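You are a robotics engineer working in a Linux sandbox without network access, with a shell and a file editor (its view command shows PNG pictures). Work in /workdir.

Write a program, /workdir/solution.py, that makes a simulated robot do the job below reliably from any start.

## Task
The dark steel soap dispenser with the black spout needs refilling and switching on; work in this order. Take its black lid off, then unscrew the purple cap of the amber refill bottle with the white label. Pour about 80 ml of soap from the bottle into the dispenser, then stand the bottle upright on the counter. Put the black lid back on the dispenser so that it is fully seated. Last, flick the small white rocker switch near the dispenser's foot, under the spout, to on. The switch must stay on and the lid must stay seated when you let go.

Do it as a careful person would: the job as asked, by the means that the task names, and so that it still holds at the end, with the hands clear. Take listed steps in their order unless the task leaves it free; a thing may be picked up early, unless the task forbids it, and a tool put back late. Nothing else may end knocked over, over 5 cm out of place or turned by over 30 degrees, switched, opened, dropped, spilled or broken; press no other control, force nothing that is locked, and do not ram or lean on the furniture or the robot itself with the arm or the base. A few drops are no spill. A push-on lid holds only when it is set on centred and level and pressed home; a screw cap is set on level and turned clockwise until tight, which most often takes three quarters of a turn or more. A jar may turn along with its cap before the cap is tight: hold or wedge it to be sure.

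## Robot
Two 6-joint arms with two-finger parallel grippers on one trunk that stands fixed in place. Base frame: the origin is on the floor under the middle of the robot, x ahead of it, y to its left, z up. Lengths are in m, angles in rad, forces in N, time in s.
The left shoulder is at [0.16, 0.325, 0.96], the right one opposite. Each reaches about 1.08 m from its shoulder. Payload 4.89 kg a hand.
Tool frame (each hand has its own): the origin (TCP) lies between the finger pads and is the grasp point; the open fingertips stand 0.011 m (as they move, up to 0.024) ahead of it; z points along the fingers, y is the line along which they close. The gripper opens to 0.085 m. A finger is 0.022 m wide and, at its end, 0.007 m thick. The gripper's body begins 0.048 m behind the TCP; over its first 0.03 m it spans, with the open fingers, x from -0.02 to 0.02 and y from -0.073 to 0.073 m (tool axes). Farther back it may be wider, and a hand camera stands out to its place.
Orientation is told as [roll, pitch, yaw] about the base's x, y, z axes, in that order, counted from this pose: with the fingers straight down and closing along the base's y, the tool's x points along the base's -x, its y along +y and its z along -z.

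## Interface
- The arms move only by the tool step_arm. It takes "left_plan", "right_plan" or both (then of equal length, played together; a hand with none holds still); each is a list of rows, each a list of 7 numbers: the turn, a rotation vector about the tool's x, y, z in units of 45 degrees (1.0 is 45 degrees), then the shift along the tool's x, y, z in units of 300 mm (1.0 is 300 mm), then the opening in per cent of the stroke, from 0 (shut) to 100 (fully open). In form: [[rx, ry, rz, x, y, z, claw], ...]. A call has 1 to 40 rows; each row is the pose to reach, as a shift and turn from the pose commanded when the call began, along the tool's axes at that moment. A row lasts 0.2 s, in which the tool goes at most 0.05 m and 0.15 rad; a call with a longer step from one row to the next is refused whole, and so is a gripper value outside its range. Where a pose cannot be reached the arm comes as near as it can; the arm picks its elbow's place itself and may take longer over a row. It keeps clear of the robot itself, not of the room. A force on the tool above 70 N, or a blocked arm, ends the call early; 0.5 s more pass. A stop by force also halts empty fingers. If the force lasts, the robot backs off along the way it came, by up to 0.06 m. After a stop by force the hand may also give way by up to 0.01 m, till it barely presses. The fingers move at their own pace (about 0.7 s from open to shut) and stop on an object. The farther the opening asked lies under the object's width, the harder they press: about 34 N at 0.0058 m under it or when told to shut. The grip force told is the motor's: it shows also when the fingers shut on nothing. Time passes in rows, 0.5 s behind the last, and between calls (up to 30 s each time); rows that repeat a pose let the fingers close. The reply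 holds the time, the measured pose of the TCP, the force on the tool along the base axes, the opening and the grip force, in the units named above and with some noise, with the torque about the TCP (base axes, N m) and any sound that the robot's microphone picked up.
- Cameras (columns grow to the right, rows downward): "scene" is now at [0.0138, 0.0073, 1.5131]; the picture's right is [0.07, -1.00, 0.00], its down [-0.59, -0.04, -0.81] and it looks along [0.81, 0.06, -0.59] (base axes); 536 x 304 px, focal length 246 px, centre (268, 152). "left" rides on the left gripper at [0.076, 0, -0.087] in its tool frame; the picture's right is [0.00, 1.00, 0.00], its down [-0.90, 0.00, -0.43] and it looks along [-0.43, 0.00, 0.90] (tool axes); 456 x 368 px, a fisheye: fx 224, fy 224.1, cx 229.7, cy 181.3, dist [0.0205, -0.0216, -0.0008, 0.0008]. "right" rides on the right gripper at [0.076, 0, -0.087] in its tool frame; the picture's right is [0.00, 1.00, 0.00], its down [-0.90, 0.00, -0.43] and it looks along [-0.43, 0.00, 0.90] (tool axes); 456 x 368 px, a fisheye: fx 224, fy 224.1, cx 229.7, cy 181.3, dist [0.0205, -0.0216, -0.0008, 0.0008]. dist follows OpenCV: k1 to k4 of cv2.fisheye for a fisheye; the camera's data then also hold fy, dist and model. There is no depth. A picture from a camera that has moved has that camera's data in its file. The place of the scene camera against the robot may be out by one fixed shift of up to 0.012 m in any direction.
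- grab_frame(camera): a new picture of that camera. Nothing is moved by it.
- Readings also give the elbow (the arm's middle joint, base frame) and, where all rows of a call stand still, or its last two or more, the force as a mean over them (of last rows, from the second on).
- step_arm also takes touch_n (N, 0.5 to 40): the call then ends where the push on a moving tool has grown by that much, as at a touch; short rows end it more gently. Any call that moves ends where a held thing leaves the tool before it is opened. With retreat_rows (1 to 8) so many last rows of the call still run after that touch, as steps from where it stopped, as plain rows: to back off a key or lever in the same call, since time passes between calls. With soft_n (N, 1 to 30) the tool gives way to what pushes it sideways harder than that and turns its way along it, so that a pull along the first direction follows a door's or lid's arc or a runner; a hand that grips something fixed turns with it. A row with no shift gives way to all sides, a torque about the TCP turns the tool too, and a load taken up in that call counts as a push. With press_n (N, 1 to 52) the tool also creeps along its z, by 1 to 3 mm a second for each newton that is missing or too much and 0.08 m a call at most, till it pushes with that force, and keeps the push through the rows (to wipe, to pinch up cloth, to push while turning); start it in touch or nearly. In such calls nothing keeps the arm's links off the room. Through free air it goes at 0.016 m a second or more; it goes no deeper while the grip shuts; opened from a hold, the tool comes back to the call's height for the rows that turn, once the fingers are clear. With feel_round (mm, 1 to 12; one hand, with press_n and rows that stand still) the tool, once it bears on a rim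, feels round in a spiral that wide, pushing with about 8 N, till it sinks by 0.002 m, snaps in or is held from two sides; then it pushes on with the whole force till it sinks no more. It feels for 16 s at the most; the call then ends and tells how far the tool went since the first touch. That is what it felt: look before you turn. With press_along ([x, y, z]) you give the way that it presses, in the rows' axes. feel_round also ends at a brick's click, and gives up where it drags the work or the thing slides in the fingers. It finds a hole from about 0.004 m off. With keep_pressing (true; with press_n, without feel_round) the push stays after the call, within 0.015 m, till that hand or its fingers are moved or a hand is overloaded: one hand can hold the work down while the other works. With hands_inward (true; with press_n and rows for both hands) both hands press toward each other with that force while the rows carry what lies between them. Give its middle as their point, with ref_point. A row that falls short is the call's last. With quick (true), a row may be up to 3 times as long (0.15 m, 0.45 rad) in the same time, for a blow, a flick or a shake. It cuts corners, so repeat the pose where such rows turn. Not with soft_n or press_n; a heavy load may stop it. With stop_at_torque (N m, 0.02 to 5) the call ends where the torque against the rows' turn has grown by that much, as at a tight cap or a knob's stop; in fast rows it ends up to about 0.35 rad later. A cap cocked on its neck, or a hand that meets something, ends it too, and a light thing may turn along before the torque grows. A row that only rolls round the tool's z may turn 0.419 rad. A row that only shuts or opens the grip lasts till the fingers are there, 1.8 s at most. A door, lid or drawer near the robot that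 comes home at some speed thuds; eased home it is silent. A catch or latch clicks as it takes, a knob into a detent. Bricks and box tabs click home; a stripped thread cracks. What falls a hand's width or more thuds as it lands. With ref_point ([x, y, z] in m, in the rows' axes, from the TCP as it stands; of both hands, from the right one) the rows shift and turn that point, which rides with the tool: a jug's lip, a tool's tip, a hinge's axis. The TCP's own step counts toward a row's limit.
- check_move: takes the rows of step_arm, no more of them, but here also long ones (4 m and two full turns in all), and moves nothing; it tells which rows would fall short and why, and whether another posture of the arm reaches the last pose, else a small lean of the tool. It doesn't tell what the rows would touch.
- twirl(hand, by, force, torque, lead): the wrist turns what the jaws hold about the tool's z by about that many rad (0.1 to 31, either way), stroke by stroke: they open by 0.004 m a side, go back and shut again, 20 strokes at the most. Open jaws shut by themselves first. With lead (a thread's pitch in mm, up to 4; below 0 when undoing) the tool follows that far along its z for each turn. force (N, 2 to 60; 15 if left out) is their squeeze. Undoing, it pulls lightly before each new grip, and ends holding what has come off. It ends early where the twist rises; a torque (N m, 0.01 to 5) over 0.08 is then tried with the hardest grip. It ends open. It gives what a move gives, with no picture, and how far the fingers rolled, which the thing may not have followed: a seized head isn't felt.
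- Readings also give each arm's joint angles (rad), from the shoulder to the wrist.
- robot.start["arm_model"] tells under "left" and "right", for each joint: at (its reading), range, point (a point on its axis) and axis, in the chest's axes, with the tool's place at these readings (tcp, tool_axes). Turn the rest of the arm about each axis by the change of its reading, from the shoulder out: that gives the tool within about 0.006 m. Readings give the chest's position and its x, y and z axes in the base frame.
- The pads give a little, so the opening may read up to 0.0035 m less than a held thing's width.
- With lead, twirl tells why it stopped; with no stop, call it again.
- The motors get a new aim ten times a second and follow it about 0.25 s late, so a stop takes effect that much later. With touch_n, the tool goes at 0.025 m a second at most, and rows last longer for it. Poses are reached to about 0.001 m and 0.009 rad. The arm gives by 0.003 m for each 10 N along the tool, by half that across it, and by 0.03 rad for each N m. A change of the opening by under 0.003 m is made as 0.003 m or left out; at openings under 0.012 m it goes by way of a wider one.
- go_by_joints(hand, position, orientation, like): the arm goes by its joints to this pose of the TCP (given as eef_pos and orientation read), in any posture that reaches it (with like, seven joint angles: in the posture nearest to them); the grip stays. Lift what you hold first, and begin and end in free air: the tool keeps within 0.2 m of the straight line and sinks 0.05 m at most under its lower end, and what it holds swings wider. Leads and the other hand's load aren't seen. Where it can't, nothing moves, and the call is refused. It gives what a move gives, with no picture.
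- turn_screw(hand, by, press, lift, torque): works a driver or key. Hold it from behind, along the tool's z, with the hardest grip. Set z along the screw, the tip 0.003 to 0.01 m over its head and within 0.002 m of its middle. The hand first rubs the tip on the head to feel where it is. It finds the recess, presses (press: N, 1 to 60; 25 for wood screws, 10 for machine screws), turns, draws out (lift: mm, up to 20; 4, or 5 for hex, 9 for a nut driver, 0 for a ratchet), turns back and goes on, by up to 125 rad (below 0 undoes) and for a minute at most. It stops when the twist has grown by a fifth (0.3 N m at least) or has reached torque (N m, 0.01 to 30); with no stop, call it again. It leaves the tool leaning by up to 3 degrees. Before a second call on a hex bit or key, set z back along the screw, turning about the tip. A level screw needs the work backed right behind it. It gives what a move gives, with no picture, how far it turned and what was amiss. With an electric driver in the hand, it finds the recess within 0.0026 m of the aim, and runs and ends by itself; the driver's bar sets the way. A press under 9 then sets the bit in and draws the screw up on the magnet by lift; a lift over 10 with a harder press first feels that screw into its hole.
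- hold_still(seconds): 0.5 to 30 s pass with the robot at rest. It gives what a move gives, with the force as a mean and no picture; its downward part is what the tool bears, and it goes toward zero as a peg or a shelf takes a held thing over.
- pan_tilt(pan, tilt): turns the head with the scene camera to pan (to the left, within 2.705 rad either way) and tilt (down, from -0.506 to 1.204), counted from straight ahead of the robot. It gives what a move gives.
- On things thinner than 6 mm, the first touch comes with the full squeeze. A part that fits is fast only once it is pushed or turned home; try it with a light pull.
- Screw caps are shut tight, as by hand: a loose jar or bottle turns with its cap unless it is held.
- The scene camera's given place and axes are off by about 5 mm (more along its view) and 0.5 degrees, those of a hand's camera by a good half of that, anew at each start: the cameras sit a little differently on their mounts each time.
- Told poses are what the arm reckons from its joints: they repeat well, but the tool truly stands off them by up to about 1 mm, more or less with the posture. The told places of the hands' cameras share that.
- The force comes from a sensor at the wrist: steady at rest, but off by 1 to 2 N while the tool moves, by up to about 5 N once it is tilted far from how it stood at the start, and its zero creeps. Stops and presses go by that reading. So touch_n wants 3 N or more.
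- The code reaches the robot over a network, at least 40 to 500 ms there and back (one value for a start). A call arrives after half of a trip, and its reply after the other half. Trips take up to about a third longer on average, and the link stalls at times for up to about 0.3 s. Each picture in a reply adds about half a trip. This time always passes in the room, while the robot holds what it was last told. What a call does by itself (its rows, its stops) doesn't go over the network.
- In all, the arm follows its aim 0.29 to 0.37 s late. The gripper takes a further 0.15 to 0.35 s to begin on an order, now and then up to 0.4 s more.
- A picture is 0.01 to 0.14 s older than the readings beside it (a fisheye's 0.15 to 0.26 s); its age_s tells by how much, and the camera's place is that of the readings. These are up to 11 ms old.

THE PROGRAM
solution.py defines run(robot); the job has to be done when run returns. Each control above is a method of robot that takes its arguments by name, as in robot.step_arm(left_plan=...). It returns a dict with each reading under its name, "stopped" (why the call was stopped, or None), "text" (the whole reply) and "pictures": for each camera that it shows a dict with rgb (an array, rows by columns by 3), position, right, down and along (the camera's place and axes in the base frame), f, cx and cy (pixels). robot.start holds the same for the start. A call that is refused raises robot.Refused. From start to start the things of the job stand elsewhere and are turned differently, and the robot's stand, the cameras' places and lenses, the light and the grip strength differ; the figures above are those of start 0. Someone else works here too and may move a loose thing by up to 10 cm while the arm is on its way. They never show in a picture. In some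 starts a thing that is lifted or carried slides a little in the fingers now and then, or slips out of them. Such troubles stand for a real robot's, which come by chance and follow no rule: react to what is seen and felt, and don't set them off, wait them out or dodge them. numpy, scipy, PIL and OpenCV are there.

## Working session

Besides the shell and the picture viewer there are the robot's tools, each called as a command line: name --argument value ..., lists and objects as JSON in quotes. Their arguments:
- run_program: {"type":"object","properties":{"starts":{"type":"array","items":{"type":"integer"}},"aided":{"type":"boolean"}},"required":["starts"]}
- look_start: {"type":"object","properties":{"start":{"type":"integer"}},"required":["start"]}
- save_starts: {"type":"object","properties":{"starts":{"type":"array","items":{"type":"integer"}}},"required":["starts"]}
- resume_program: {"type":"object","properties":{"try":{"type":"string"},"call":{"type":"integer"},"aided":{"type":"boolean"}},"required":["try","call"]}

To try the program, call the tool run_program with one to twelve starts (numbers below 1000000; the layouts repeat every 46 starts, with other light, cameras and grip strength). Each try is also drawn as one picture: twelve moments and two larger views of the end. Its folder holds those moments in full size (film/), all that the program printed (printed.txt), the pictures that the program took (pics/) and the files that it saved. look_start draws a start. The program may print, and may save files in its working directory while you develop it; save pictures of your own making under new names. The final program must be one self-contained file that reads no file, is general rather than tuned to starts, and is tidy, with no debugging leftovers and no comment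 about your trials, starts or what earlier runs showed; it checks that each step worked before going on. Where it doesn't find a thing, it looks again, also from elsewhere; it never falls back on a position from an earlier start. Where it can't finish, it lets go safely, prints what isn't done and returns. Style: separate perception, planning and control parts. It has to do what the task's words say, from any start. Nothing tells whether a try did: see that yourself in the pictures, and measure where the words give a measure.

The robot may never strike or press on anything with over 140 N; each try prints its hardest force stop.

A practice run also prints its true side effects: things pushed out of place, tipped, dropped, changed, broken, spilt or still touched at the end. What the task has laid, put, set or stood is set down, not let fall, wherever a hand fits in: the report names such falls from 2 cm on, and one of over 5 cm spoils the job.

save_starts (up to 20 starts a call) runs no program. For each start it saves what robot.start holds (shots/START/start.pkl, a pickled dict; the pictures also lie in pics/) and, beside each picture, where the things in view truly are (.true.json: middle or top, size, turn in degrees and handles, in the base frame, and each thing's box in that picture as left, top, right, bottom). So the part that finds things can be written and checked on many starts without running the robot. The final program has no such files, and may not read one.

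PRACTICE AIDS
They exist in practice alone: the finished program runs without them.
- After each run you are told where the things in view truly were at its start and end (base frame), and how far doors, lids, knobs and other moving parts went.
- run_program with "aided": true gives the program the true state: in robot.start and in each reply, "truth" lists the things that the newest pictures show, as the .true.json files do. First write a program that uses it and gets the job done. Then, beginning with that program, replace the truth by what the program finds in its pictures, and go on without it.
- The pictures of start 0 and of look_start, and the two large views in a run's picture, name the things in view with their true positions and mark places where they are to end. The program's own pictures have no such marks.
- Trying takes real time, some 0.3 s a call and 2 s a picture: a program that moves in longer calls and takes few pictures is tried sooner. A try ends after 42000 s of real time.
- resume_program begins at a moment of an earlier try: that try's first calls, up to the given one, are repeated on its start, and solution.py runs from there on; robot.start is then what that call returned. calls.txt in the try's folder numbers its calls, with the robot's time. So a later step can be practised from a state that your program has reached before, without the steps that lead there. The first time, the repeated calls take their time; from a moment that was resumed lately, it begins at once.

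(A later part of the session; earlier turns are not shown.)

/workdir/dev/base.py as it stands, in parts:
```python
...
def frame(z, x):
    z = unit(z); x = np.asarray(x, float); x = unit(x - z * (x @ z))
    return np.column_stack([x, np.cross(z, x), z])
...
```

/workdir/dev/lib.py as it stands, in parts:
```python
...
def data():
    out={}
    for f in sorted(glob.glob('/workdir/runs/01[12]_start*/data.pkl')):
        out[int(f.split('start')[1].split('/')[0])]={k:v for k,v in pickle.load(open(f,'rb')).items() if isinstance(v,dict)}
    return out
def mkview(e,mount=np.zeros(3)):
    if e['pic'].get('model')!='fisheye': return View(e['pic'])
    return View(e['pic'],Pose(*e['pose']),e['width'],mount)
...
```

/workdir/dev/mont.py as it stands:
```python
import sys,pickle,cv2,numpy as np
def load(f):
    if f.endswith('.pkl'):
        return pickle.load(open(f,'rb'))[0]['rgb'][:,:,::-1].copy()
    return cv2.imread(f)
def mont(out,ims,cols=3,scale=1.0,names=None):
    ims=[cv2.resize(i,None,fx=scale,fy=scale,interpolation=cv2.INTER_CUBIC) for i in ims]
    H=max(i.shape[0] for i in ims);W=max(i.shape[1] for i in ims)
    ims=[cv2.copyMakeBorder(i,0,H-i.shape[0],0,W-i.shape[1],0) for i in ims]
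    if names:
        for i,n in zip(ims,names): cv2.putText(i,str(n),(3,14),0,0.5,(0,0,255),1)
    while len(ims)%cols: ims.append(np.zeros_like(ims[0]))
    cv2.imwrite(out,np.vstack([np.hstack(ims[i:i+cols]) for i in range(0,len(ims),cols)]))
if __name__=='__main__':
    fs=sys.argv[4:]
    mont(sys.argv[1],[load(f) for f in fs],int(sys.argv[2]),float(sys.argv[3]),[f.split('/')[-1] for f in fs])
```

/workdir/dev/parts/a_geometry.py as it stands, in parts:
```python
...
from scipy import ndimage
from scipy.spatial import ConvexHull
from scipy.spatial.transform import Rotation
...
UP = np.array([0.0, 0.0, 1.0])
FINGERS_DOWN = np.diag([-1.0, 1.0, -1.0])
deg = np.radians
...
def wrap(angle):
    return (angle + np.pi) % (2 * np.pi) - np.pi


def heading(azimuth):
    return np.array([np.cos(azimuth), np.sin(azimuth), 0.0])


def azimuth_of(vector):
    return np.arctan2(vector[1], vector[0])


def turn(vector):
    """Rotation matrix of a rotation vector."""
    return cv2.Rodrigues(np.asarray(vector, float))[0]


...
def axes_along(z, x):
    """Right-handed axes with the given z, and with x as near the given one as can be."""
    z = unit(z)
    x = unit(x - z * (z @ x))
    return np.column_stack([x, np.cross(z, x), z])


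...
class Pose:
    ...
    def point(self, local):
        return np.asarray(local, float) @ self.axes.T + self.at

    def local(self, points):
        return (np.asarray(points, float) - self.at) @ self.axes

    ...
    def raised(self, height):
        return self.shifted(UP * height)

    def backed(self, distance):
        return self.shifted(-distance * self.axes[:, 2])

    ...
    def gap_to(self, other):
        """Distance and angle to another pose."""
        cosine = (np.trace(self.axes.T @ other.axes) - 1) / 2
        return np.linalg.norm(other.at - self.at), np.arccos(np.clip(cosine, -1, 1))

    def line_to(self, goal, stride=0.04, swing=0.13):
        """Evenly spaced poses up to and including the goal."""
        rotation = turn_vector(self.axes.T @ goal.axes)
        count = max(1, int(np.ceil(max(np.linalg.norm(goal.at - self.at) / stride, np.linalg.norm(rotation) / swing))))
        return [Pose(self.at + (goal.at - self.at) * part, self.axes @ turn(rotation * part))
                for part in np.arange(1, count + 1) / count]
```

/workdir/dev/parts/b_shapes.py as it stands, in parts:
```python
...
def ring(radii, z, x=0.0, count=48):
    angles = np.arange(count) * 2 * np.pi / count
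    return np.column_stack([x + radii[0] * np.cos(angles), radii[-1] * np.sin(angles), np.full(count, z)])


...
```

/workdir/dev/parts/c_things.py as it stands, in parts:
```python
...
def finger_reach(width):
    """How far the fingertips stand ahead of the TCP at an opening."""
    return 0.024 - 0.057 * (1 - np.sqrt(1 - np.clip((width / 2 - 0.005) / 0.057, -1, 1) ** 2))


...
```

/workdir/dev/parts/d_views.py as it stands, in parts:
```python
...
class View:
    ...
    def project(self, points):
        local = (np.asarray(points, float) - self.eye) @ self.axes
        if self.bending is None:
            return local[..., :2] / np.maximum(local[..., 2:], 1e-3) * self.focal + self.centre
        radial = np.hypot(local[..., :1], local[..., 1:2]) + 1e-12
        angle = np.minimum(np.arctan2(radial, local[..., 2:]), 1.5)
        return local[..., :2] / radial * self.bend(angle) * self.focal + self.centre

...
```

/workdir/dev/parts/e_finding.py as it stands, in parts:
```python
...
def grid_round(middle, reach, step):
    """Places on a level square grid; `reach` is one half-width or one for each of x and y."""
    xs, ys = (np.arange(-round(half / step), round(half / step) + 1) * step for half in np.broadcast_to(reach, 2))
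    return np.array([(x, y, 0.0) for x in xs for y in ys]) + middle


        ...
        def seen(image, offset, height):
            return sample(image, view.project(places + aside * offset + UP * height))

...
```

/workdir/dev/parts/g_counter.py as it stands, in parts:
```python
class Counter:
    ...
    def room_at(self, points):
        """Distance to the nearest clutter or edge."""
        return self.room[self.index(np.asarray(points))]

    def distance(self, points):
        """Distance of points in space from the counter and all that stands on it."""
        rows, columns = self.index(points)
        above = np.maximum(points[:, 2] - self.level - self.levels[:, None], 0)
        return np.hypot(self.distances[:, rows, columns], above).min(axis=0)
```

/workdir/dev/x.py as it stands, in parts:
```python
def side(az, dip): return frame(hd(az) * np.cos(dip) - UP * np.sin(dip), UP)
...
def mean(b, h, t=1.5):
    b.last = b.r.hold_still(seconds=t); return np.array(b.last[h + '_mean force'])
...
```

View /workdir/v/a.png

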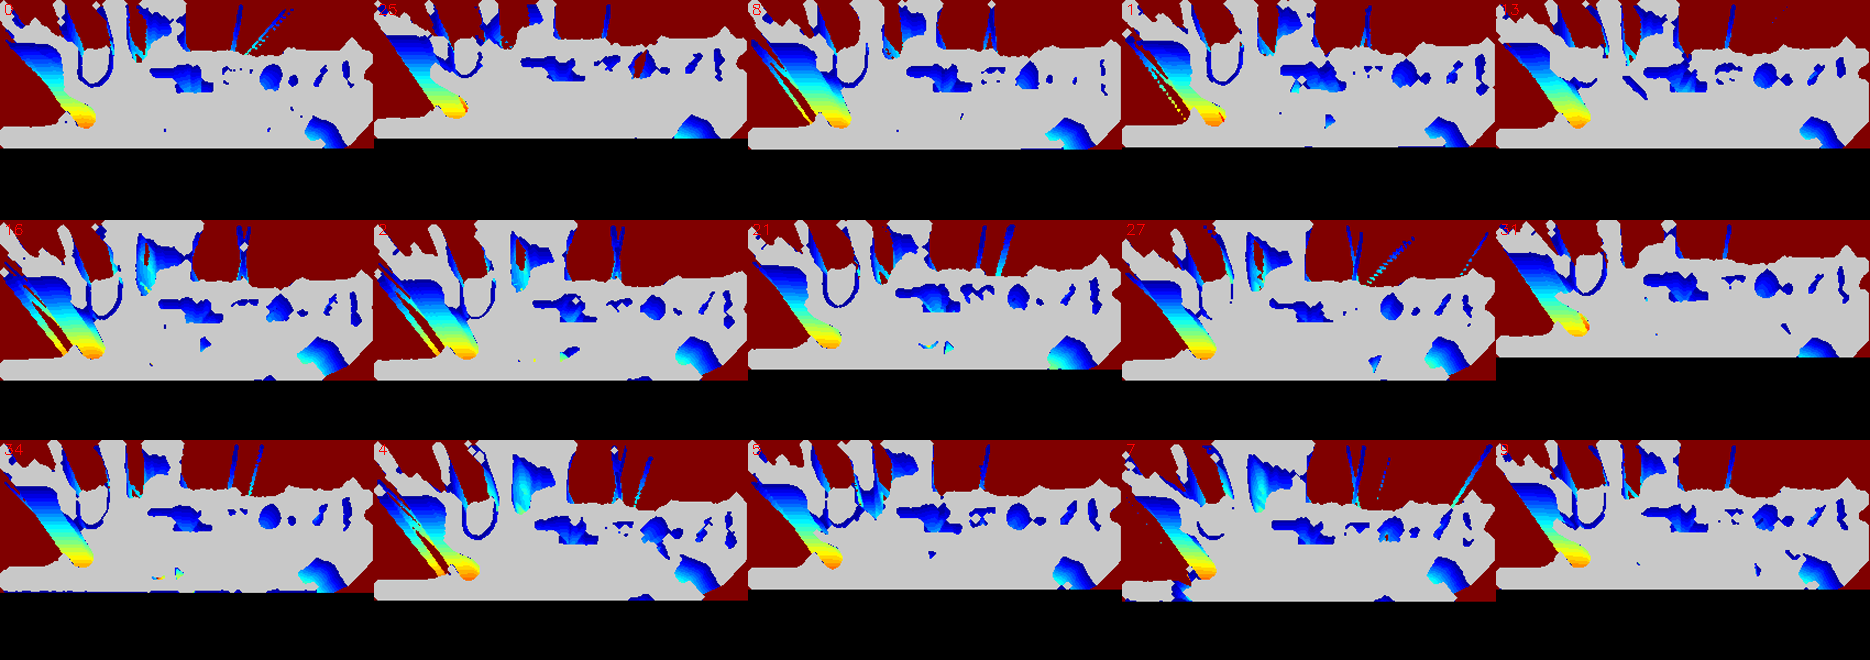

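```bash
cd /workdir/dev
cat > parts/h_arms.py <<'E'

# ======================================================================================
# Planning: the arms and what they may run into
# ======================================================================================

LEFT, RIGHT = "left", "right"
CAMERA_AT, CAMERA_TILT = np.array([0.076, 0.0, -0.087]), 0.445
MARGIN = 0.006  # the least clearance that a planned pose must have


def side_pose(at, azimuth, dip):
    """The tool pointing along an azimuth, dipped a little, with its camera on top."""
    return Pose(np.asarray(at, float), axes_along(heading(azimuth) * np.cos(dip) - UP * np.sin(dip), UP))


def overhead_pose(at, camera_azimuth, lean=0.0):
    """The tool pointing down, or leaning toward the side that its camera is on."""
    return Pose(np.asarray(at, float), axes_along(-UP, heading(camera_azimuth)) @ turn([0, lean, 0]))


def viewing_pose(target, azimuth, slant, distance):
    """An overhead tool pose whose camera looks at a point along an azimuth, slanting from the vertical."""
    axes = overhead_pose(np.zeros(3), azimuth + np.pi, CAMERA_TILT - slant).axes
    sight = heading(azimuth) * np.sin(slant) - UP * np.cos(slant)
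    return Pose(np.asarray(target) - sight * distance - axes @ CAMERA_AT, axes)


class Arm:
    """Closed-form kinematics of one arm, elbow up. The right wrist is flipped so that its links
    lie above the tool in a grasp from the side."""

    def __init__(self, start, hand):
        model = start["arm_model"][hand]
        points, axes = np.array(model["point"]), np.array(model["axis"])
        self.side = 1.0 if hand == RIGHT else -1.0
        self.base = points[0] + start["chest position"]
        self.range = np.array(model["range"])
        self.upper = np.linalg.norm(np.cross(points[3] - points[1], axes[1]))
        self.lower = np.linalg.norm(np.cross(points[4] - points[3], axes[1]))
        self.offset = abs((points[5] - points[0]) @ axes[1])
        self.drop = abs((points[6] - points[5]) @ axes[5])
        self.length = abs((model["tcp"] - points[5]) @ axes[6])

    def bearing(self, point):
        return azimuth_of(point - self.base)

    def joints(self, pose):
        """The seven joint readings at a pose, or None if it is out of reach."""
        z = pose.axes[:, 2]
        wrist = pose.at - z * self.length - self.base
        radius = np.hypot(wrist[0], wrist[1])
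        if radius < 2 * self.offset:
            return None
        swing = azimuth_of(wrist) - self.side * np.arcsin(self.offset / radius)
        ahead, inward = heading(swing), self.side * heading(swing + np.pi / 2)
        bend = -self.side * np.arccos(np.clip(z @ inward, -1, 1))
        pitch = np.arctan2(self.side * (z @ ahead), self.side * z[2])
        link = np.cos(pitch) * ahead - np.sin(pitch) * UP
        out, up = (wrist - link * self.drop) @ ahead, wrist[2] - link[2] * self.drop
        cosine = (out ** 2 + up ** 2 - self.upper ** 2 - self.lower ** 2) / (2 * self.upper * self.lower)
        if abs(cosine) > 1:
            return None
        elbow = np.arccos(cosine)
        lift = np.arctan2(out, up) - np.arctan2(self.lower * np.sin(elbow), self.upper + self.lower * cosine)
        middle = self.range[4].mean()
        roll = self.side * np.arctan2(link @ pose.axes[:, 1], -link @ pose.axes[:, 0])
        return np.array([self.side * swing, lift, 0, elbow, middle + wrap(lift + elbow - pitch - middle), bend, roll])

    def frames(self, joints):
        """The tool's pose, and the arm's tubes as (from, to, radius)."""
        swing, lift, _, elbow, nod, bend, roll = joints
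        ahead, inward = heading(self.side * swing), self.side * heading(self.side * swing + np.pi / 2)
        pitch = lift + elbow - nod
        link = np.cos(pitch) * ahead - np.sin(pitch) * UP
        middle = self.base + self.upper * (np.sin(lift) * ahead + np.cos(lift) * UP)
        first = middle + self.lower * (np.sin(lift + elbow) * ahead + np.cos(lift + elbow) * UP)
        second = first + inward * self.offset
        third = second + link * self.drop
        z = inward * np.cos(bend) - (np.sin(pitch) * ahead + np.cos(pitch) * UP) * np.sin(bend)
        tubes = [(middle, first, 0.045), (first - 0.025 * inward, second, 0.047), (second - 0.025 * link, third, 0.047),
                 (third - 0.025 * z, third + (self.length - 0.105) * z, 0.044)]
        return Pose(third + z * self.length, axes_along(z, turn(z * self.side * roll) @ -link)), tubes

    def slack(self, joints):
        """How far the arm is from a stretched elbow, a joint's stop and a straight wrist, as a length."""
        span = np.sqrt(self.upper ** 2 + self.lower ** 2 + 2 * self.upper * self.lower * np.cos(joints[3]))
        to_stops = np.minimum(joints - self.range[:, 0], self.range[:, 1] - joints)[[0, 1, 4, 5, 6]].min()
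        return min(self.upper + self.lower - span - 0.001, 0.05 * to_stops, 0.1 * (abs(np.sin(joints[5])) - 0.2))

    def balls(self, joints, pose, width):
        """Balls (x, y, z, radius) that fill the arm; the last four are the fingers."""
        steps = np.linspace(0, 1, 6)[:, None]
        links = [np.column_stack([a + (b - a) * steps, np.full(6, radius)]) for a, b, radius in self.frames(joints)[1]]
        tip, half = finger_reach(width), width / 2
        hand = [(0.084, 0, -0.104, 0.029), (0.05, 0, -0.115, 0.02)]
        for y, z, radius in ((0.02, -0.075, 0.022), (0.04 + 0.2 * width, -0.066, 0.018), (half + 0.014, tip - 0.056, 0.016),
                             (half + 0.005, tip - 0.032, 0.011), (half + 0.004, tip - 0.011, 0.011)):
            hand += [(0, y, z, radius), (0, -y, z, radius)]
        return np.vstack(links + [placed(np.array(hand), pose)])


def placed(balls, pose):
    return np.column_stack([pose.point(balls[:, :3]), balls[:, 3]])


# What each thing fills where it stands, as rounded slabs: (x of the middle, half length, half width, rounding, bottom, top).
SLABS = {
    "dispenser": [(BODY_X, 0, 0, BODY_RADIUS, 0, RIM_HEIGHT + LID_HEIGHT), (0.07, 0.036, 0.014, 0.003, 0.146, SPOUT_TOP),
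                  (0.04, 0.002, 0.01, 0.004, 0.015, RIM_HEIGHT)],
    "bottle": [(0, 0, 0, BOTTLE_RADIUS, 0, 0.152), (0, 0, 0, 0.022, 0, CAP_TOP)],
    "lid": [(0, 0, 0, LID_RADII[1], 0, LID_HEIGHT)],
    "cap": [(0, 0, 0, CAP_RADIUS, 0, CAP_TOP - CAP_BOTTOM)],
}
# What it fills when carried, as balls in its own frame.
CARRIED = {
    "dispenser": np.array([(BODY_X, 0, z, BODY_RADIUS) for z in (0.055, 0.09, 0.128)]
                          + [(x, 0, 0.162, 0.019) for x in (0.05, 0.072, 0.094)]),
    "bottle": np.array([(0, 0, z, BOTTLE_RADIUS) for z in (0.048, 0.076, 0.104, 0.13)] + [(0, 0, 0.166, 0.021), (0, 0, 0.19, 0.014)]),
    "lid": np.array([(x, y, 0.02, 0.012) for x, y in ((0.018, 0), (-0.018, 0), (0, 0.024), (0, -0.024))]),
    "cap": np.array([(0, 0, 0.028, CAP_RADIUS)]),
}


def distance_to(name, pose, points):
    x, y, z = pose.local(points).T
    gaps = []
    for middle, length, width, rounding, bottom, top in SLABS[name]:
        level = np.hypot(np.maximum(np.abs(x - middle) - length, 0), np.maximum(np.abs(y) - width, 0)) - rounding
        gaps.append(np.hypot(np.maximum(level, 0), np.maximum(np.maximum(bottom - z, z - top), 0)))
    return np.min(gaps, axis=0)


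@dataclass(frozen=True)
class Load:
    name: str
    seat: Pose  # the thing's pose in the tool's frame


@dataclass(frozen=True)
class World:
    """All that planning knows. `things` are those that stand free; `bulk` is the balls that each arm fills."""
    arms: dict
    counter: Counter
    things: dict
    bulk: dict = field(default_factory=dict)

    def having(self, **poses):
        """The same world with things put elsewhere, or taken out by None."""
        return replace(self, things={name: pose for name, pose in {**self.things, **poses}.items() if pose is not None})

    def without_arms(self):
        return replace(self, bulk={})

    def with_arm(self, hand, poses, width, load=None):
        """The same world with an arm filling all of some poses."""
        return replace(self, bulk={**self.bulk, hand: np.vstack([self.balls(hand, pose, width, load) for pose in poses])})

    def balls(self, hand, pose, width, load=None):
        joints = self.arms[hand].joints(pose)
        own = np.zeros((0, 4)) if joints is None else self.arms[hand].balls(joints, pose, width)
        return np.vstack([placed(CARRIED[load.name], pose @ load.seat), own]) if load else own

    def clearance(self, hand, poses, width, load=None, touching=(), enough=MARGIN):
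        """The least room that an arm has over some poses; it stops early once that is under `enough`.
        The fingers may come as near as they like to the things named in `touching`."""
        least, arm = np.inf, self.arms[hand]
        others = self.bulk.get(LEFT if hand == RIGHT else RIGHT, ())
        for pose in poses:
            joints = arm.joints(pose)
            if joints is None:
                return -1.0
            balls = self.balls(hand, pose, width, load)
            points, radii = balls[:, :3], balls[:, 3]
            gaps = [arm.slack(joints), (self.counter.distance(points) - radii)[:-4 if touching else None].min()]
            for name, place in self.things.items():
                gaps.append((distance_to(name, place, points) - radii)[:-4 if name in touching else None].min())
            if len(others):
                gaps.append((cdist(points, others[:, :3]) - radii[:, None] - others[:, 3]).min() - 0.01)
            least = min(least, *gaps)
            if least < enough:
                break
        return least

    def has_room(self, place, radius, apart=0.015):
        """Whether a round foot fits on bare counter there, clear of the other things."""
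        return self.counter.room_at(place) >= radius + 0.012 and all(
            distance_to(name, pose, place + UP * 0.005) >= radius + apart for name, pose in self.things.items())

    def spots_near(self, wish, radius, reach=0.4, step=0.02):
        """Places on the counter with room for a round foot, the nearest first."""
        spots = grid_round(np.r_[wish[:2], self.counter.level], reach, step)
        spots = spots[self.counter.room_at(spots) >= radius + 0.012]
        return (spot for spot in spots[np.argsort(np.linalg.norm(spots - wish, axis=1))] if self.has_room(spot, radius))

    def route(self, hand, start, goal, width, load=None, touching=(), stride=0.035):
        """Poses that lead to a goal through free space: straight if possible, else backing off and over things."""
        ends = [self.clearance(hand, [pose], width, load, touching) for pose in (start, goal)]
        if ends[1] < 0:
            return None
        detours = itertools.product((0, 0.05, 0.1, 0.16), (0, 0.05, 0.1, 0.16), (None, 0, 0.03, 0.07, 0.12, 0.18))
        detours = sorted(detours, key=lambda way: way[0] + way[1] + (-0.01 if way[2] is None else 2 * way[2]))
        for wanted in (0.018, MARGIN):
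            needed = min(wanted, min(ends) - 0.002)
            for back_out, back_in, rise in detours:
                corners = [start.backed(back_out), goal.backed(back_in)]
                if rise is not None:
                    top = max(corner.at[2] for corner in corners) + rise
                    corners[1:1] = [corner.raised(top - corner.at[2]) for corner in corners]
                path = self.join(hand, [start, *corners, goal], stride)
                if path and self.keeps_clear(hand, path, width, load, touching, needed, wanted):
                    return path
        return None

    def keeps_clear(self, hand, path, width, load, touching, near_ends, between):
        middle = [pose for pose in path if min(pose.gap_to(end)[0] for end in (path[0], path[-1])) > 0.07]
        return (self.clearance(hand, middle, width, load, touching, between) >= between
                and self.clearance(hand, path, width, load, touching, near_ends) >= near_ends)

    def join(self, hand, corners, stride):
        """Straight legs between corners; the wrist rolls the long way round where the short way meets its stop."""
        arm, path = self.arms[hand], [corners[0]]
        for corner in corners[1:]:
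            before, after = arm.joints(path[-1]), arm.joints(corner)
            if before is None or after is None:
                return None
            stops = [corner]
            if abs(after[6] - before[6]) > 2.0:
                stops = [Pose(path[-1].at + (corner.at - path[-1].at) * part, arm.frames(before + (after - before) * part)[0].axes)
                         for part in (0.25, 0.5, 0.75)] + stops
            for stop in stops:
                if max(path[-1].gap_to(stop)) > 1e-5:
                    path += path[-1].line_to(stop, stride)
        return path

E
sed -i 's/^from scipy.spatial import ConvexHull$/from scipy.spatial import ConvexHull\nfrom scipy.spatial.distance import cdist/' parts/a_geometry.py
cat > /tmp/t.py <<'E'
exec(open('/workdir/dev/lib.py').read())
S=pickle.load(open('/workdir/shots/8/start.pkl','rb')); A={h:Arm(S,h) for h in(LEFT,RIGHT)}
p=Pose(np.array(S['left_eef_pos']),Rotation.from_euler('xyz',S['left_orientation']).as_matrix()@FINGERS_DOWN); print(A[LEFT].joints(p),S['left_joint angles'])
d=pickle.load(open('/workdir/runs/013_start17/data.pkl','rb')); ims=[]
def draw(e,hands,k):
    v=mkview(e); im=cv2.resize((255*(v.rgb[:,:,::-1]/255.)**.7).astype(np.uint8),None,fx=k,fy=k,interpolation=cv2.INTER_CUBIC)
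    for h,P,w in hands:
        q=A[h].joints(P); print(h,q,A[h].frames(q)[0].gap_to(P))
        for b in A[h].balls(q,P,w):
            ax=axes_along(b[:3]-v.eye,np.array([.48,.6,.64])); c=v.project(ring([b[3]],0)@ax.T+b[:3]); cv2.polylines(im,[((c+.5)*k).astype(np.int32)],True,(0,0,255),1)
    return im
ims.append(draw(d['pre'],[(RIGHT,Pose(*d['hold1']['pose']),.072)],2)[:500,:700])
ims.append(draw(d['sw_scene'],[(RIGHT,Pose(*d['sw1']['pose']),0),(LEFT,Pose(*d['sw_scene']['pose']),.072)],2.4)[40:540,300:1100])
mont('/workdir/v/a.png',ims,2)
print(viewing_pose(np.array([.54,.22,1.32]),0,deg(48),0).at,data()[8]['sl']['pose'][0])
E
python3 /tmp/t.py
```

```text
[ 0.5001 -0.0801  0.      1.2998  1.2194  1.5672  0.5001] [0.499, -0.08, 0.0, 1.3, 1.22, 1.567, 0.501]
right [ 0.3707  0.9635  0.      0.9446  0.1553 -0.9042 -0.1156] (np.float64(1.5700924586837752e-16), np.float64(6.664001874625058e-08))
right [ 0.6207  0.7744  0.      1.3263  0.2637 -1.752   0.0445] (np.float64(1.7772239894833365e-16), np.float64(5.960464477539064e-08))
left [0.1624 0.6799 0.     0.993  1.671  1.5701 0.3374] (np.float64(1.1443916996305594e-16), np.float64(6.322027276634106e-08))
[0.6435 0.22   1.2687] [0.6433 0.2207 1.2687]
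```

View /workdir/v/a.png

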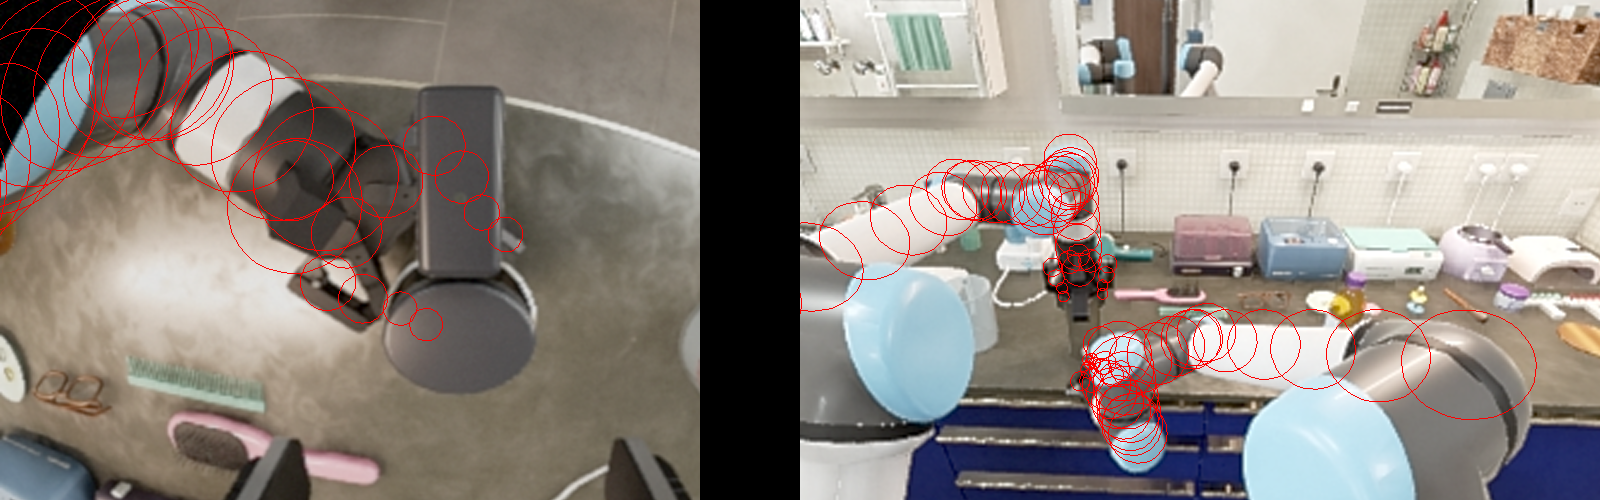

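```bash
cd /workdir/dev; ls -la . parts; cat parts/a_geometry.py parts/b_shapes.py parts/c_things.py
```

```text
.:
total 104
drwxr-xr-x 3 agent agent 4096 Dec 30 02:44 .
drwxr-xr-x 8 agent agent 4096 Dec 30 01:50 ..
-rw-r--r-- 1 agent agent 3936 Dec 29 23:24 base.py
-rw-r--r-- 1 agent agent 3794 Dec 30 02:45 calib.pkl
-rw-r--r-- 1 agent agent 5671 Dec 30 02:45 calib.py
-rw-r--r-- 1 agent agent 1358 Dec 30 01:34 dv.py
-rw-r--r-- 1 agent agent 1188 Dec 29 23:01 e1.py
-rw-r--r-- 1 agent agent 2983 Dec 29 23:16 e2.py
-rw-r--r-- 1 agent agent 1279 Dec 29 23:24 e3.py
-rw-r--r-- 1 agent agent 1467 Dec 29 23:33 e4.py
-rw-r--r-- 1 agent agent 1819 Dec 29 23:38 e5.py
-rw-r--r-- 1 agent agent 1727 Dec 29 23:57 e6.py
-rw-r--r-- 1 agent agent 2477 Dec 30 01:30 e7.py
-rw-r--r-- 1 agent agent 4411 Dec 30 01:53 e8.py
-rw-r--r-- 1 agent agent 1178 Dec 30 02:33 e9.py
-rw-r--r-- 1 agent agent 2337 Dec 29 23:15 kin.py
-rw-r--r-- 1 agent agent 5101 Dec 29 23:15 layouts.pkl
-rw-r--r-- 1 agent agent 1584 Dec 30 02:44 lib.py
-rw-r--r-- 1 agent agent  849 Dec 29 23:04 mont.py
-rw-r--r-- 1 agent agent 2663 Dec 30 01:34 p_cam.py
drwxr-xr-x 2 agent agent 4096 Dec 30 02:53 parts
-rw-r--r-- 1 agent agent 1892 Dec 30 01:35 shift.pkl
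-rw-r--r-- 1 agent agent  668 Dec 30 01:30 x.py

parts:
total 72
drwxr-xr-x 2 agent agent  4096 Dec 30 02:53 .
drwxr-xr-x 3 agent agent  4096 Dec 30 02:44 ..
-rw-r--r-- 1 agent agent  3631 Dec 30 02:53 a_geometry.py
-rw-r--r-- 1 agent agent  4506 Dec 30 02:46 b_shapes.py
-rw-r--r-- 1 agent agent  3023 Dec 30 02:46 c_things.py
-rw-r--r-- 1 agent agent  8642 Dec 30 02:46 d_views.py
-rw-r--r-- 1 agent agent  6104 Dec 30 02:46 e_finding.py
-rw-r--r-- 1 agent agent  1406 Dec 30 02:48 f_soap.py
-rw-r--r-- 1 agent agent  5265 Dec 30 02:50 g_counter.py
-rw-r--r-- 1 agent agent 12713 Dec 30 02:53 h_arms.py
"""Refill the soap dispenser and switch it on.

The right hand works from the side: it steadies the dispenser, pours, and flicks the switch.
The left hand works from above: it handles the lid and the cap, and holds or turns the dispenser.

Parts: geometry, perception (pictures to poses), planning (poses to collision-free motions),
control (motions to robot calls), and the job that ties them together.
"""

import itertools
from dataclasses import dataclass, field, replace
from functools import cached_property

import cv2
import numpy as np
from scipy import ndimage
from scipy.spatial import ConvexHull
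from scipy.spatial.distance import cdist
from scipy.spatial.transform import Rotation

# ======================================================================================
# Geometry
# ======================================================================================

UP = np.array([0.0, 0.0, 1.0])
FINGERS_DOWN = np.diag([-1.0, 1.0, -1.0])
deg = np.radians


def unit(vectors):
    vectors = np.asarray(vectors, float)
    return vectors / (np.linalg.norm(vectors, axis=-1, keepdims=True) + 1e-15)


def wrap(angle):
    return (angle + np.pi) % (2 * np.pi) - np.pi


def heading(azimuth):
    return np.array([np.cos(azimuth), np.sin(azimuth), 0.0])


def azimuth_of(vector):
    return np.arctan2(vector[1], vector[0])


def turn(vector):
    """Rotation matrix of a rotation vector."""
    return cv2.Rodrigues(np.asarray(vector, float))[0]


def turn_vector(matrix):
    return Rotation.from_matrix(matrix).as_rotvec()


def axes_along(z, x):
    """Right-handed axes with the given z, and with x as near the given one as can be."""
    z = unit(z)
    x = unit(x - z * (z @ x))
    return np.column_stack([x, np.cross(z, x), z])


@dataclass(frozen=True, eq=False)
class Pose:
    at: np.ndarray
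    axes: np.ndarray = field(default_factory=lambda: np.eye(3))

    @staticmethod
    def standing(at, yaw=0.0):
        return Pose(np.asarray(at, float), turn(UP * yaw))

    @property
    def yaw(self):
        return azimuth_of(self.axes[:, 0])

    @property
    def lean(self):
        return np.arccos(np.clip(self.axes[2, 2], -1, 1))

    def point(self, local):
        return np.asarray(local, float) @ self.axes.T + self.at

    def local(self, points):
        return (np.asarray(points, float) - self.at) @ self.axes

    def __matmul__(self, other):
        return Pose(self.point(other.at), self.axes @ other.axes)

    def inverse(self):
        return Pose(-self.at @ self.axes, self.axes.T)

    def shifted(self, shift):
        return Pose(self.at + shift, self.axes)

    def raised(self, height):
        return self.shifted(UP * height)

    def backed(self, distance):
        return self.shifted(-distance * self.axes[:, 2])

    def turned(self, vector, about=None):
        about = self.at if about is None else about
        return Pose(about + turn(vector) @ (self.at - about), turn(vector) @ self.axes)

    def gap_to(self, other):
        """Distance and angle to another pose."""
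        cosine = (np.trace(self.axes.T @ other.axes) - 1) / 2
        return np.linalg.norm(other.at - self.at), np.arccos(np.clip(cosine, -1, 1))

    def line_to(self, goal, stride=0.04, swing=0.13):
        """Evenly spaced poses up to and including the goal."""
        rotation = turn_vector(self.axes.T @ goal.axes)
        count = max(1, int(np.ceil(max(np.linalg.norm(goal.at - self.at) / stride, np.linalg.norm(rotation) / swing))))
        return [Pose(self.at + (goal.at - self.at) * part, self.axes @ turn(rotation * part))
                for part in np.arange(1, count + 1) / count]


# ======================================================================================
# Perception: shapes
# ======================================================================================

class Solid:
    """The convex hull of some points, rounded outward. `shade` is +1 for a part that is darker
    than what lies round it, -1 for a brighter one, and 0 where it may be either."""

    def __init__(self, core, rounding, shade=0):
        self.core, self.rounding, self.shade = np.asarray(core, float), rounding, shade
        planes = np.unique(ConvexHull(self.core).equations.round(5), axis=0)
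        self.normals, self.offsets = planes[:, :3], planes[:, 3] - rounding

    @staticmethod
    def box(x, y, z, rounding, shade=0):
        spans = [(min(span) + rounding, max(span) - rounding) for span in (x, y, z)]
        return Solid(list(itertools.product(*spans)), rounding, shade)

    @staticmethod
    def drum(radii, z, rounding, shade=0, x=0.0):
        levels = (z[0] + rounding, z[1] - rounding)
        return Solid(np.vstack([ring(np.subtract(radii, rounding), level, x) for level in levels]), rounding, shade)

    def outline(self, eye, spacing):
        """Points on the silhouette as seen from `eye`, with their outward normals."""
        middle = self.core.mean(axis=0)
        seen = (self.core - eye) @ axes_along(middle - eye, np.array([0.48, 0.6, 0.64]))
        flat = 1000 * seen[:, :2] / np.maximum(seen[:, 2:], 1e-3)
        order = cv2.convexHull(flat.astype(np.float32), returnPoints=False).ravel()
        points, normals = trace(self.core[np.r_[order, order[0]]], eye, spacing, middle)
        return points + self.rounding * normals, normals

    def hides(self, eye, points):
        slope = (points - eye) @ self.normals.T
        reach = -(self.normals @ eye + self.offsets) / np.where(np.abs(slope) < 1e-9, 1e-9, slope)
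        enters = np.where(slope <= -1e-9, reach, 0).max(axis=1)
        leaves = np.where(slope > -1e-9, reach, 1).min(axis=1)
        return enters < np.minimum(leaves, 1)


class Crease:
    """A line on a thing's surface; `shade` compares its inner side with its outer one."""

    def __init__(self, corners, shade=0, closed=True):
        self.corners, self.shade = np.vstack([corners, corners[:1]]) if closed else np.array(corners), shade

    def outline(self, eye, spacing):
        return trace(self.corners, eye, spacing, self.corners.mean(axis=0))

    def hides(self, eye, points):
        return np.zeros(len(points), bool)


def ring(radii, z, x=0.0, count=48):
    angles = np.arange(count) * 2 * np.pi / count
    return np.column_stack([x + radii[0] * np.cos(angles), radii[-1] * np.sin(angles), np.full(count, z)])


def trace(corners, eye, spacing, inside):
    """Samples along a line, evenly spaced as the eye sees it, and normals across the line of sight."""
    sides = np.diff(corners, axis=0)
    across = np.cross(unit(corners[:-1] + sides / 2 - eye), sides)
    ends = np.r_[0, np.cumsum(np.linalg.norm(across, axis=1) + 1e-12)]
    marks = np.arange(spacing / 2, ends[-1], spacing)
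    index = np.searchsorted(ends, marks) - 1
    points = corners[index] + sides[index] * ((marks - ends[index]) / np.diff(ends)[index])[:, None]
    normals = unit(across[index])
    return points, normals * np.sign(((points - inside) * normals).sum(axis=1, keepdims=True))


@dataclass
class Shape:
    """The parts whose outlines are matched, and further ones that only hide them."""
    parts: list
    covers: list = field(default_factory=list)

    def edges(self, pose, eye, spacing=0.004):
        """Visible outline points, their outward normals (both in the base frame) and their shades.
        A dark part shows no edge in front of another dark one."""
        eye = pose.local(eye)
        found = []
        for part in self.parts:
            points, normals = part.outline(eye, spacing)
            probes = points + 0.0005 * normals + 0.002 * unit(eye - points)
            shown = np.ones(len(points), bool)
            for other in self.parts + self.covers:
                if other is not part:
                    both_dark = part.shade > 0 and other.shade > 0 and isinstance(part, Solid)
                    shown &= ~other.hides(eye, eye + (probes - eye) * (10 if both_dark else 1))
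            found.append(np.column_stack([points, normals, np.full(len(points), part.shade)])[shown])
        found = np.vstack(found)
        return pose.point(found[:, :3]), found[:, 3:6] @ pose.axes.T, found[:, 6]


# The dispenser's frame lies on the counter under the middle of its lid, with x along the spout.
BODY_X, BODY_RADIUS, RIM_HEIGHT = 0.003, 0.036, 0.150
LID_RADII, LID_HEIGHT = (0.028, 0.035), 0.014
SPOUT_END, SPOUT_TOP = 0.108, 0.172
SWITCH_X, SWITCH_Z = 0.045, 0.030
# The bottle's frame lies in the middle of its foot; its profile is given as (radius, height).
BOTTLE_PROFILE = ((0.0287, 0.0), (0.033, 0.005), (0.033, 0.133), (0.0287, 0.150), (0.021, 0.165), (0.0132, 0.180))
BOTTLE_RADIUS, MOUTH_HEIGHT = 0.033, 0.198
CAP_RADIUS, CAP_BOTTOM, CAP_TOP = 0.017, 0.186, 0.2015


def lid_solid(bottom):
    return Solid.drum(np.subtract(LID_RADII, 0.0003), (bottom + 0.0002, bottom + LID_HEIGHT - 0.0004), 0.002, shade=1)


SPOUT = Solid.box((0.031, 0.1074), (-0.0166, 0.0166), (0.1526, 0.1715), 0.004, shade=1)
SWITCH = Solid.box((0.037, SWITCH_X), (-0.007, 0.007), (SWITCH_Z - 0.010, SWITCH_Z + 0.010), 0.001, shade=-1)
OPEN_DISPENSER = Shape(
    parts=[Solid.drum([0.0354], (0, 0.1495), 0.001, x=BODY_X), SPOUT, SWITCH,
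           Solid.box((0.034, 0.041), (-0.0143, 0.0143), (0.118, 0.157), 0.001, shade=1),
           Crease(ring([0.0338], 0.1508, BODY_X), shade=1), Crease(ring([0.0363], 0.1508, BODY_X), shade=-1)],
    covers=[Solid.drum([0.0325], (0.148, 0.1494), 0.0, shade=1, x=BODY_X)])
CLOSED_DISPENSER = Shape(OPEN_DISPENSER.parts + [lid_solid(RIM_HEIGHT)], OPEN_DISPENSER.covers)
COLUMN = Shape([Solid.drum([0.035], (0, 0.158), 0.002)])
LID = Shape([lid_solid(0.0)])

BOTTLE_BODY = Solid(np.vstack([ring([radius], z) for radius, z in BOTTLE_PROFILE]), 0.0)
COLLAR = Solid.drum([0.016], (0.179, 0.187), 0.001)
CAPPED_BOTTLE = Shape([BOTTLE_BODY, Solid.drum([CAP_RADIUS], (CAP_BOTTOM, CAP_TOP), 0.001)], [COLLAR])
OPEN_BOTTLE = Shape([BOTTLE_BODY], [COLLAR])
CAP = Shape([Solid.drum([CAP_RADIUS], (0, CAP_TOP - CAP_BOTTOM), 0.001)])

WIDE_OPEN = 0.085
OPEN_FINGERS = Shape([crease for side in (-1, 1) for crease in (
    Crease([(0.0097, side * y, z) for y, z in ((0.0451, 0.0101), (0.0505, 0.0101), (0.0505, -0.0249), (0.0451, -0.0249))]),
    Crease([(x, side * 0.0429, z) for x, z in ((0.007, 0.0114), (-0.0109, 0.0114), (-0.0109, -0.02))], closed=False))])


def finger_reach(width):
    """How far the fingertips stand ahead of the TCP at an opening."""
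    return 0.024 - 0.057 * (1 - np.sqrt(1 - np.clip((width / 2 - 0.005) / 0.057, -1, 1) ** 2))


def hand_solids(width):
    """Generous solids round the pads, the links and the palm, in the tool's frame."""
    tip, half = finger_reach(width), width / 2
    solids = [Solid.box((-0.03, 0.034), (-0.04, 0.04), (-0.10, -0.06), 0.002)]
    for side in (-1, 1):
        solids.append(Solid.box((-0.012, 0.012), (side * half, side * (half + 0.010)), (tip - 0.04, tip + 0.001), 0.001))
        links = [(half - 0.001, tip - 0.038), (half + 0.012, tip - 0.028), (half + 0.028, tip - 0.046),
                 (0.068, -0.08), (0.003, -0.08)]
        solids.append(Solid([(x, side * y, z) for x in (-0.018, 0.018) for y, z in links], 0.002))
    return solids
```

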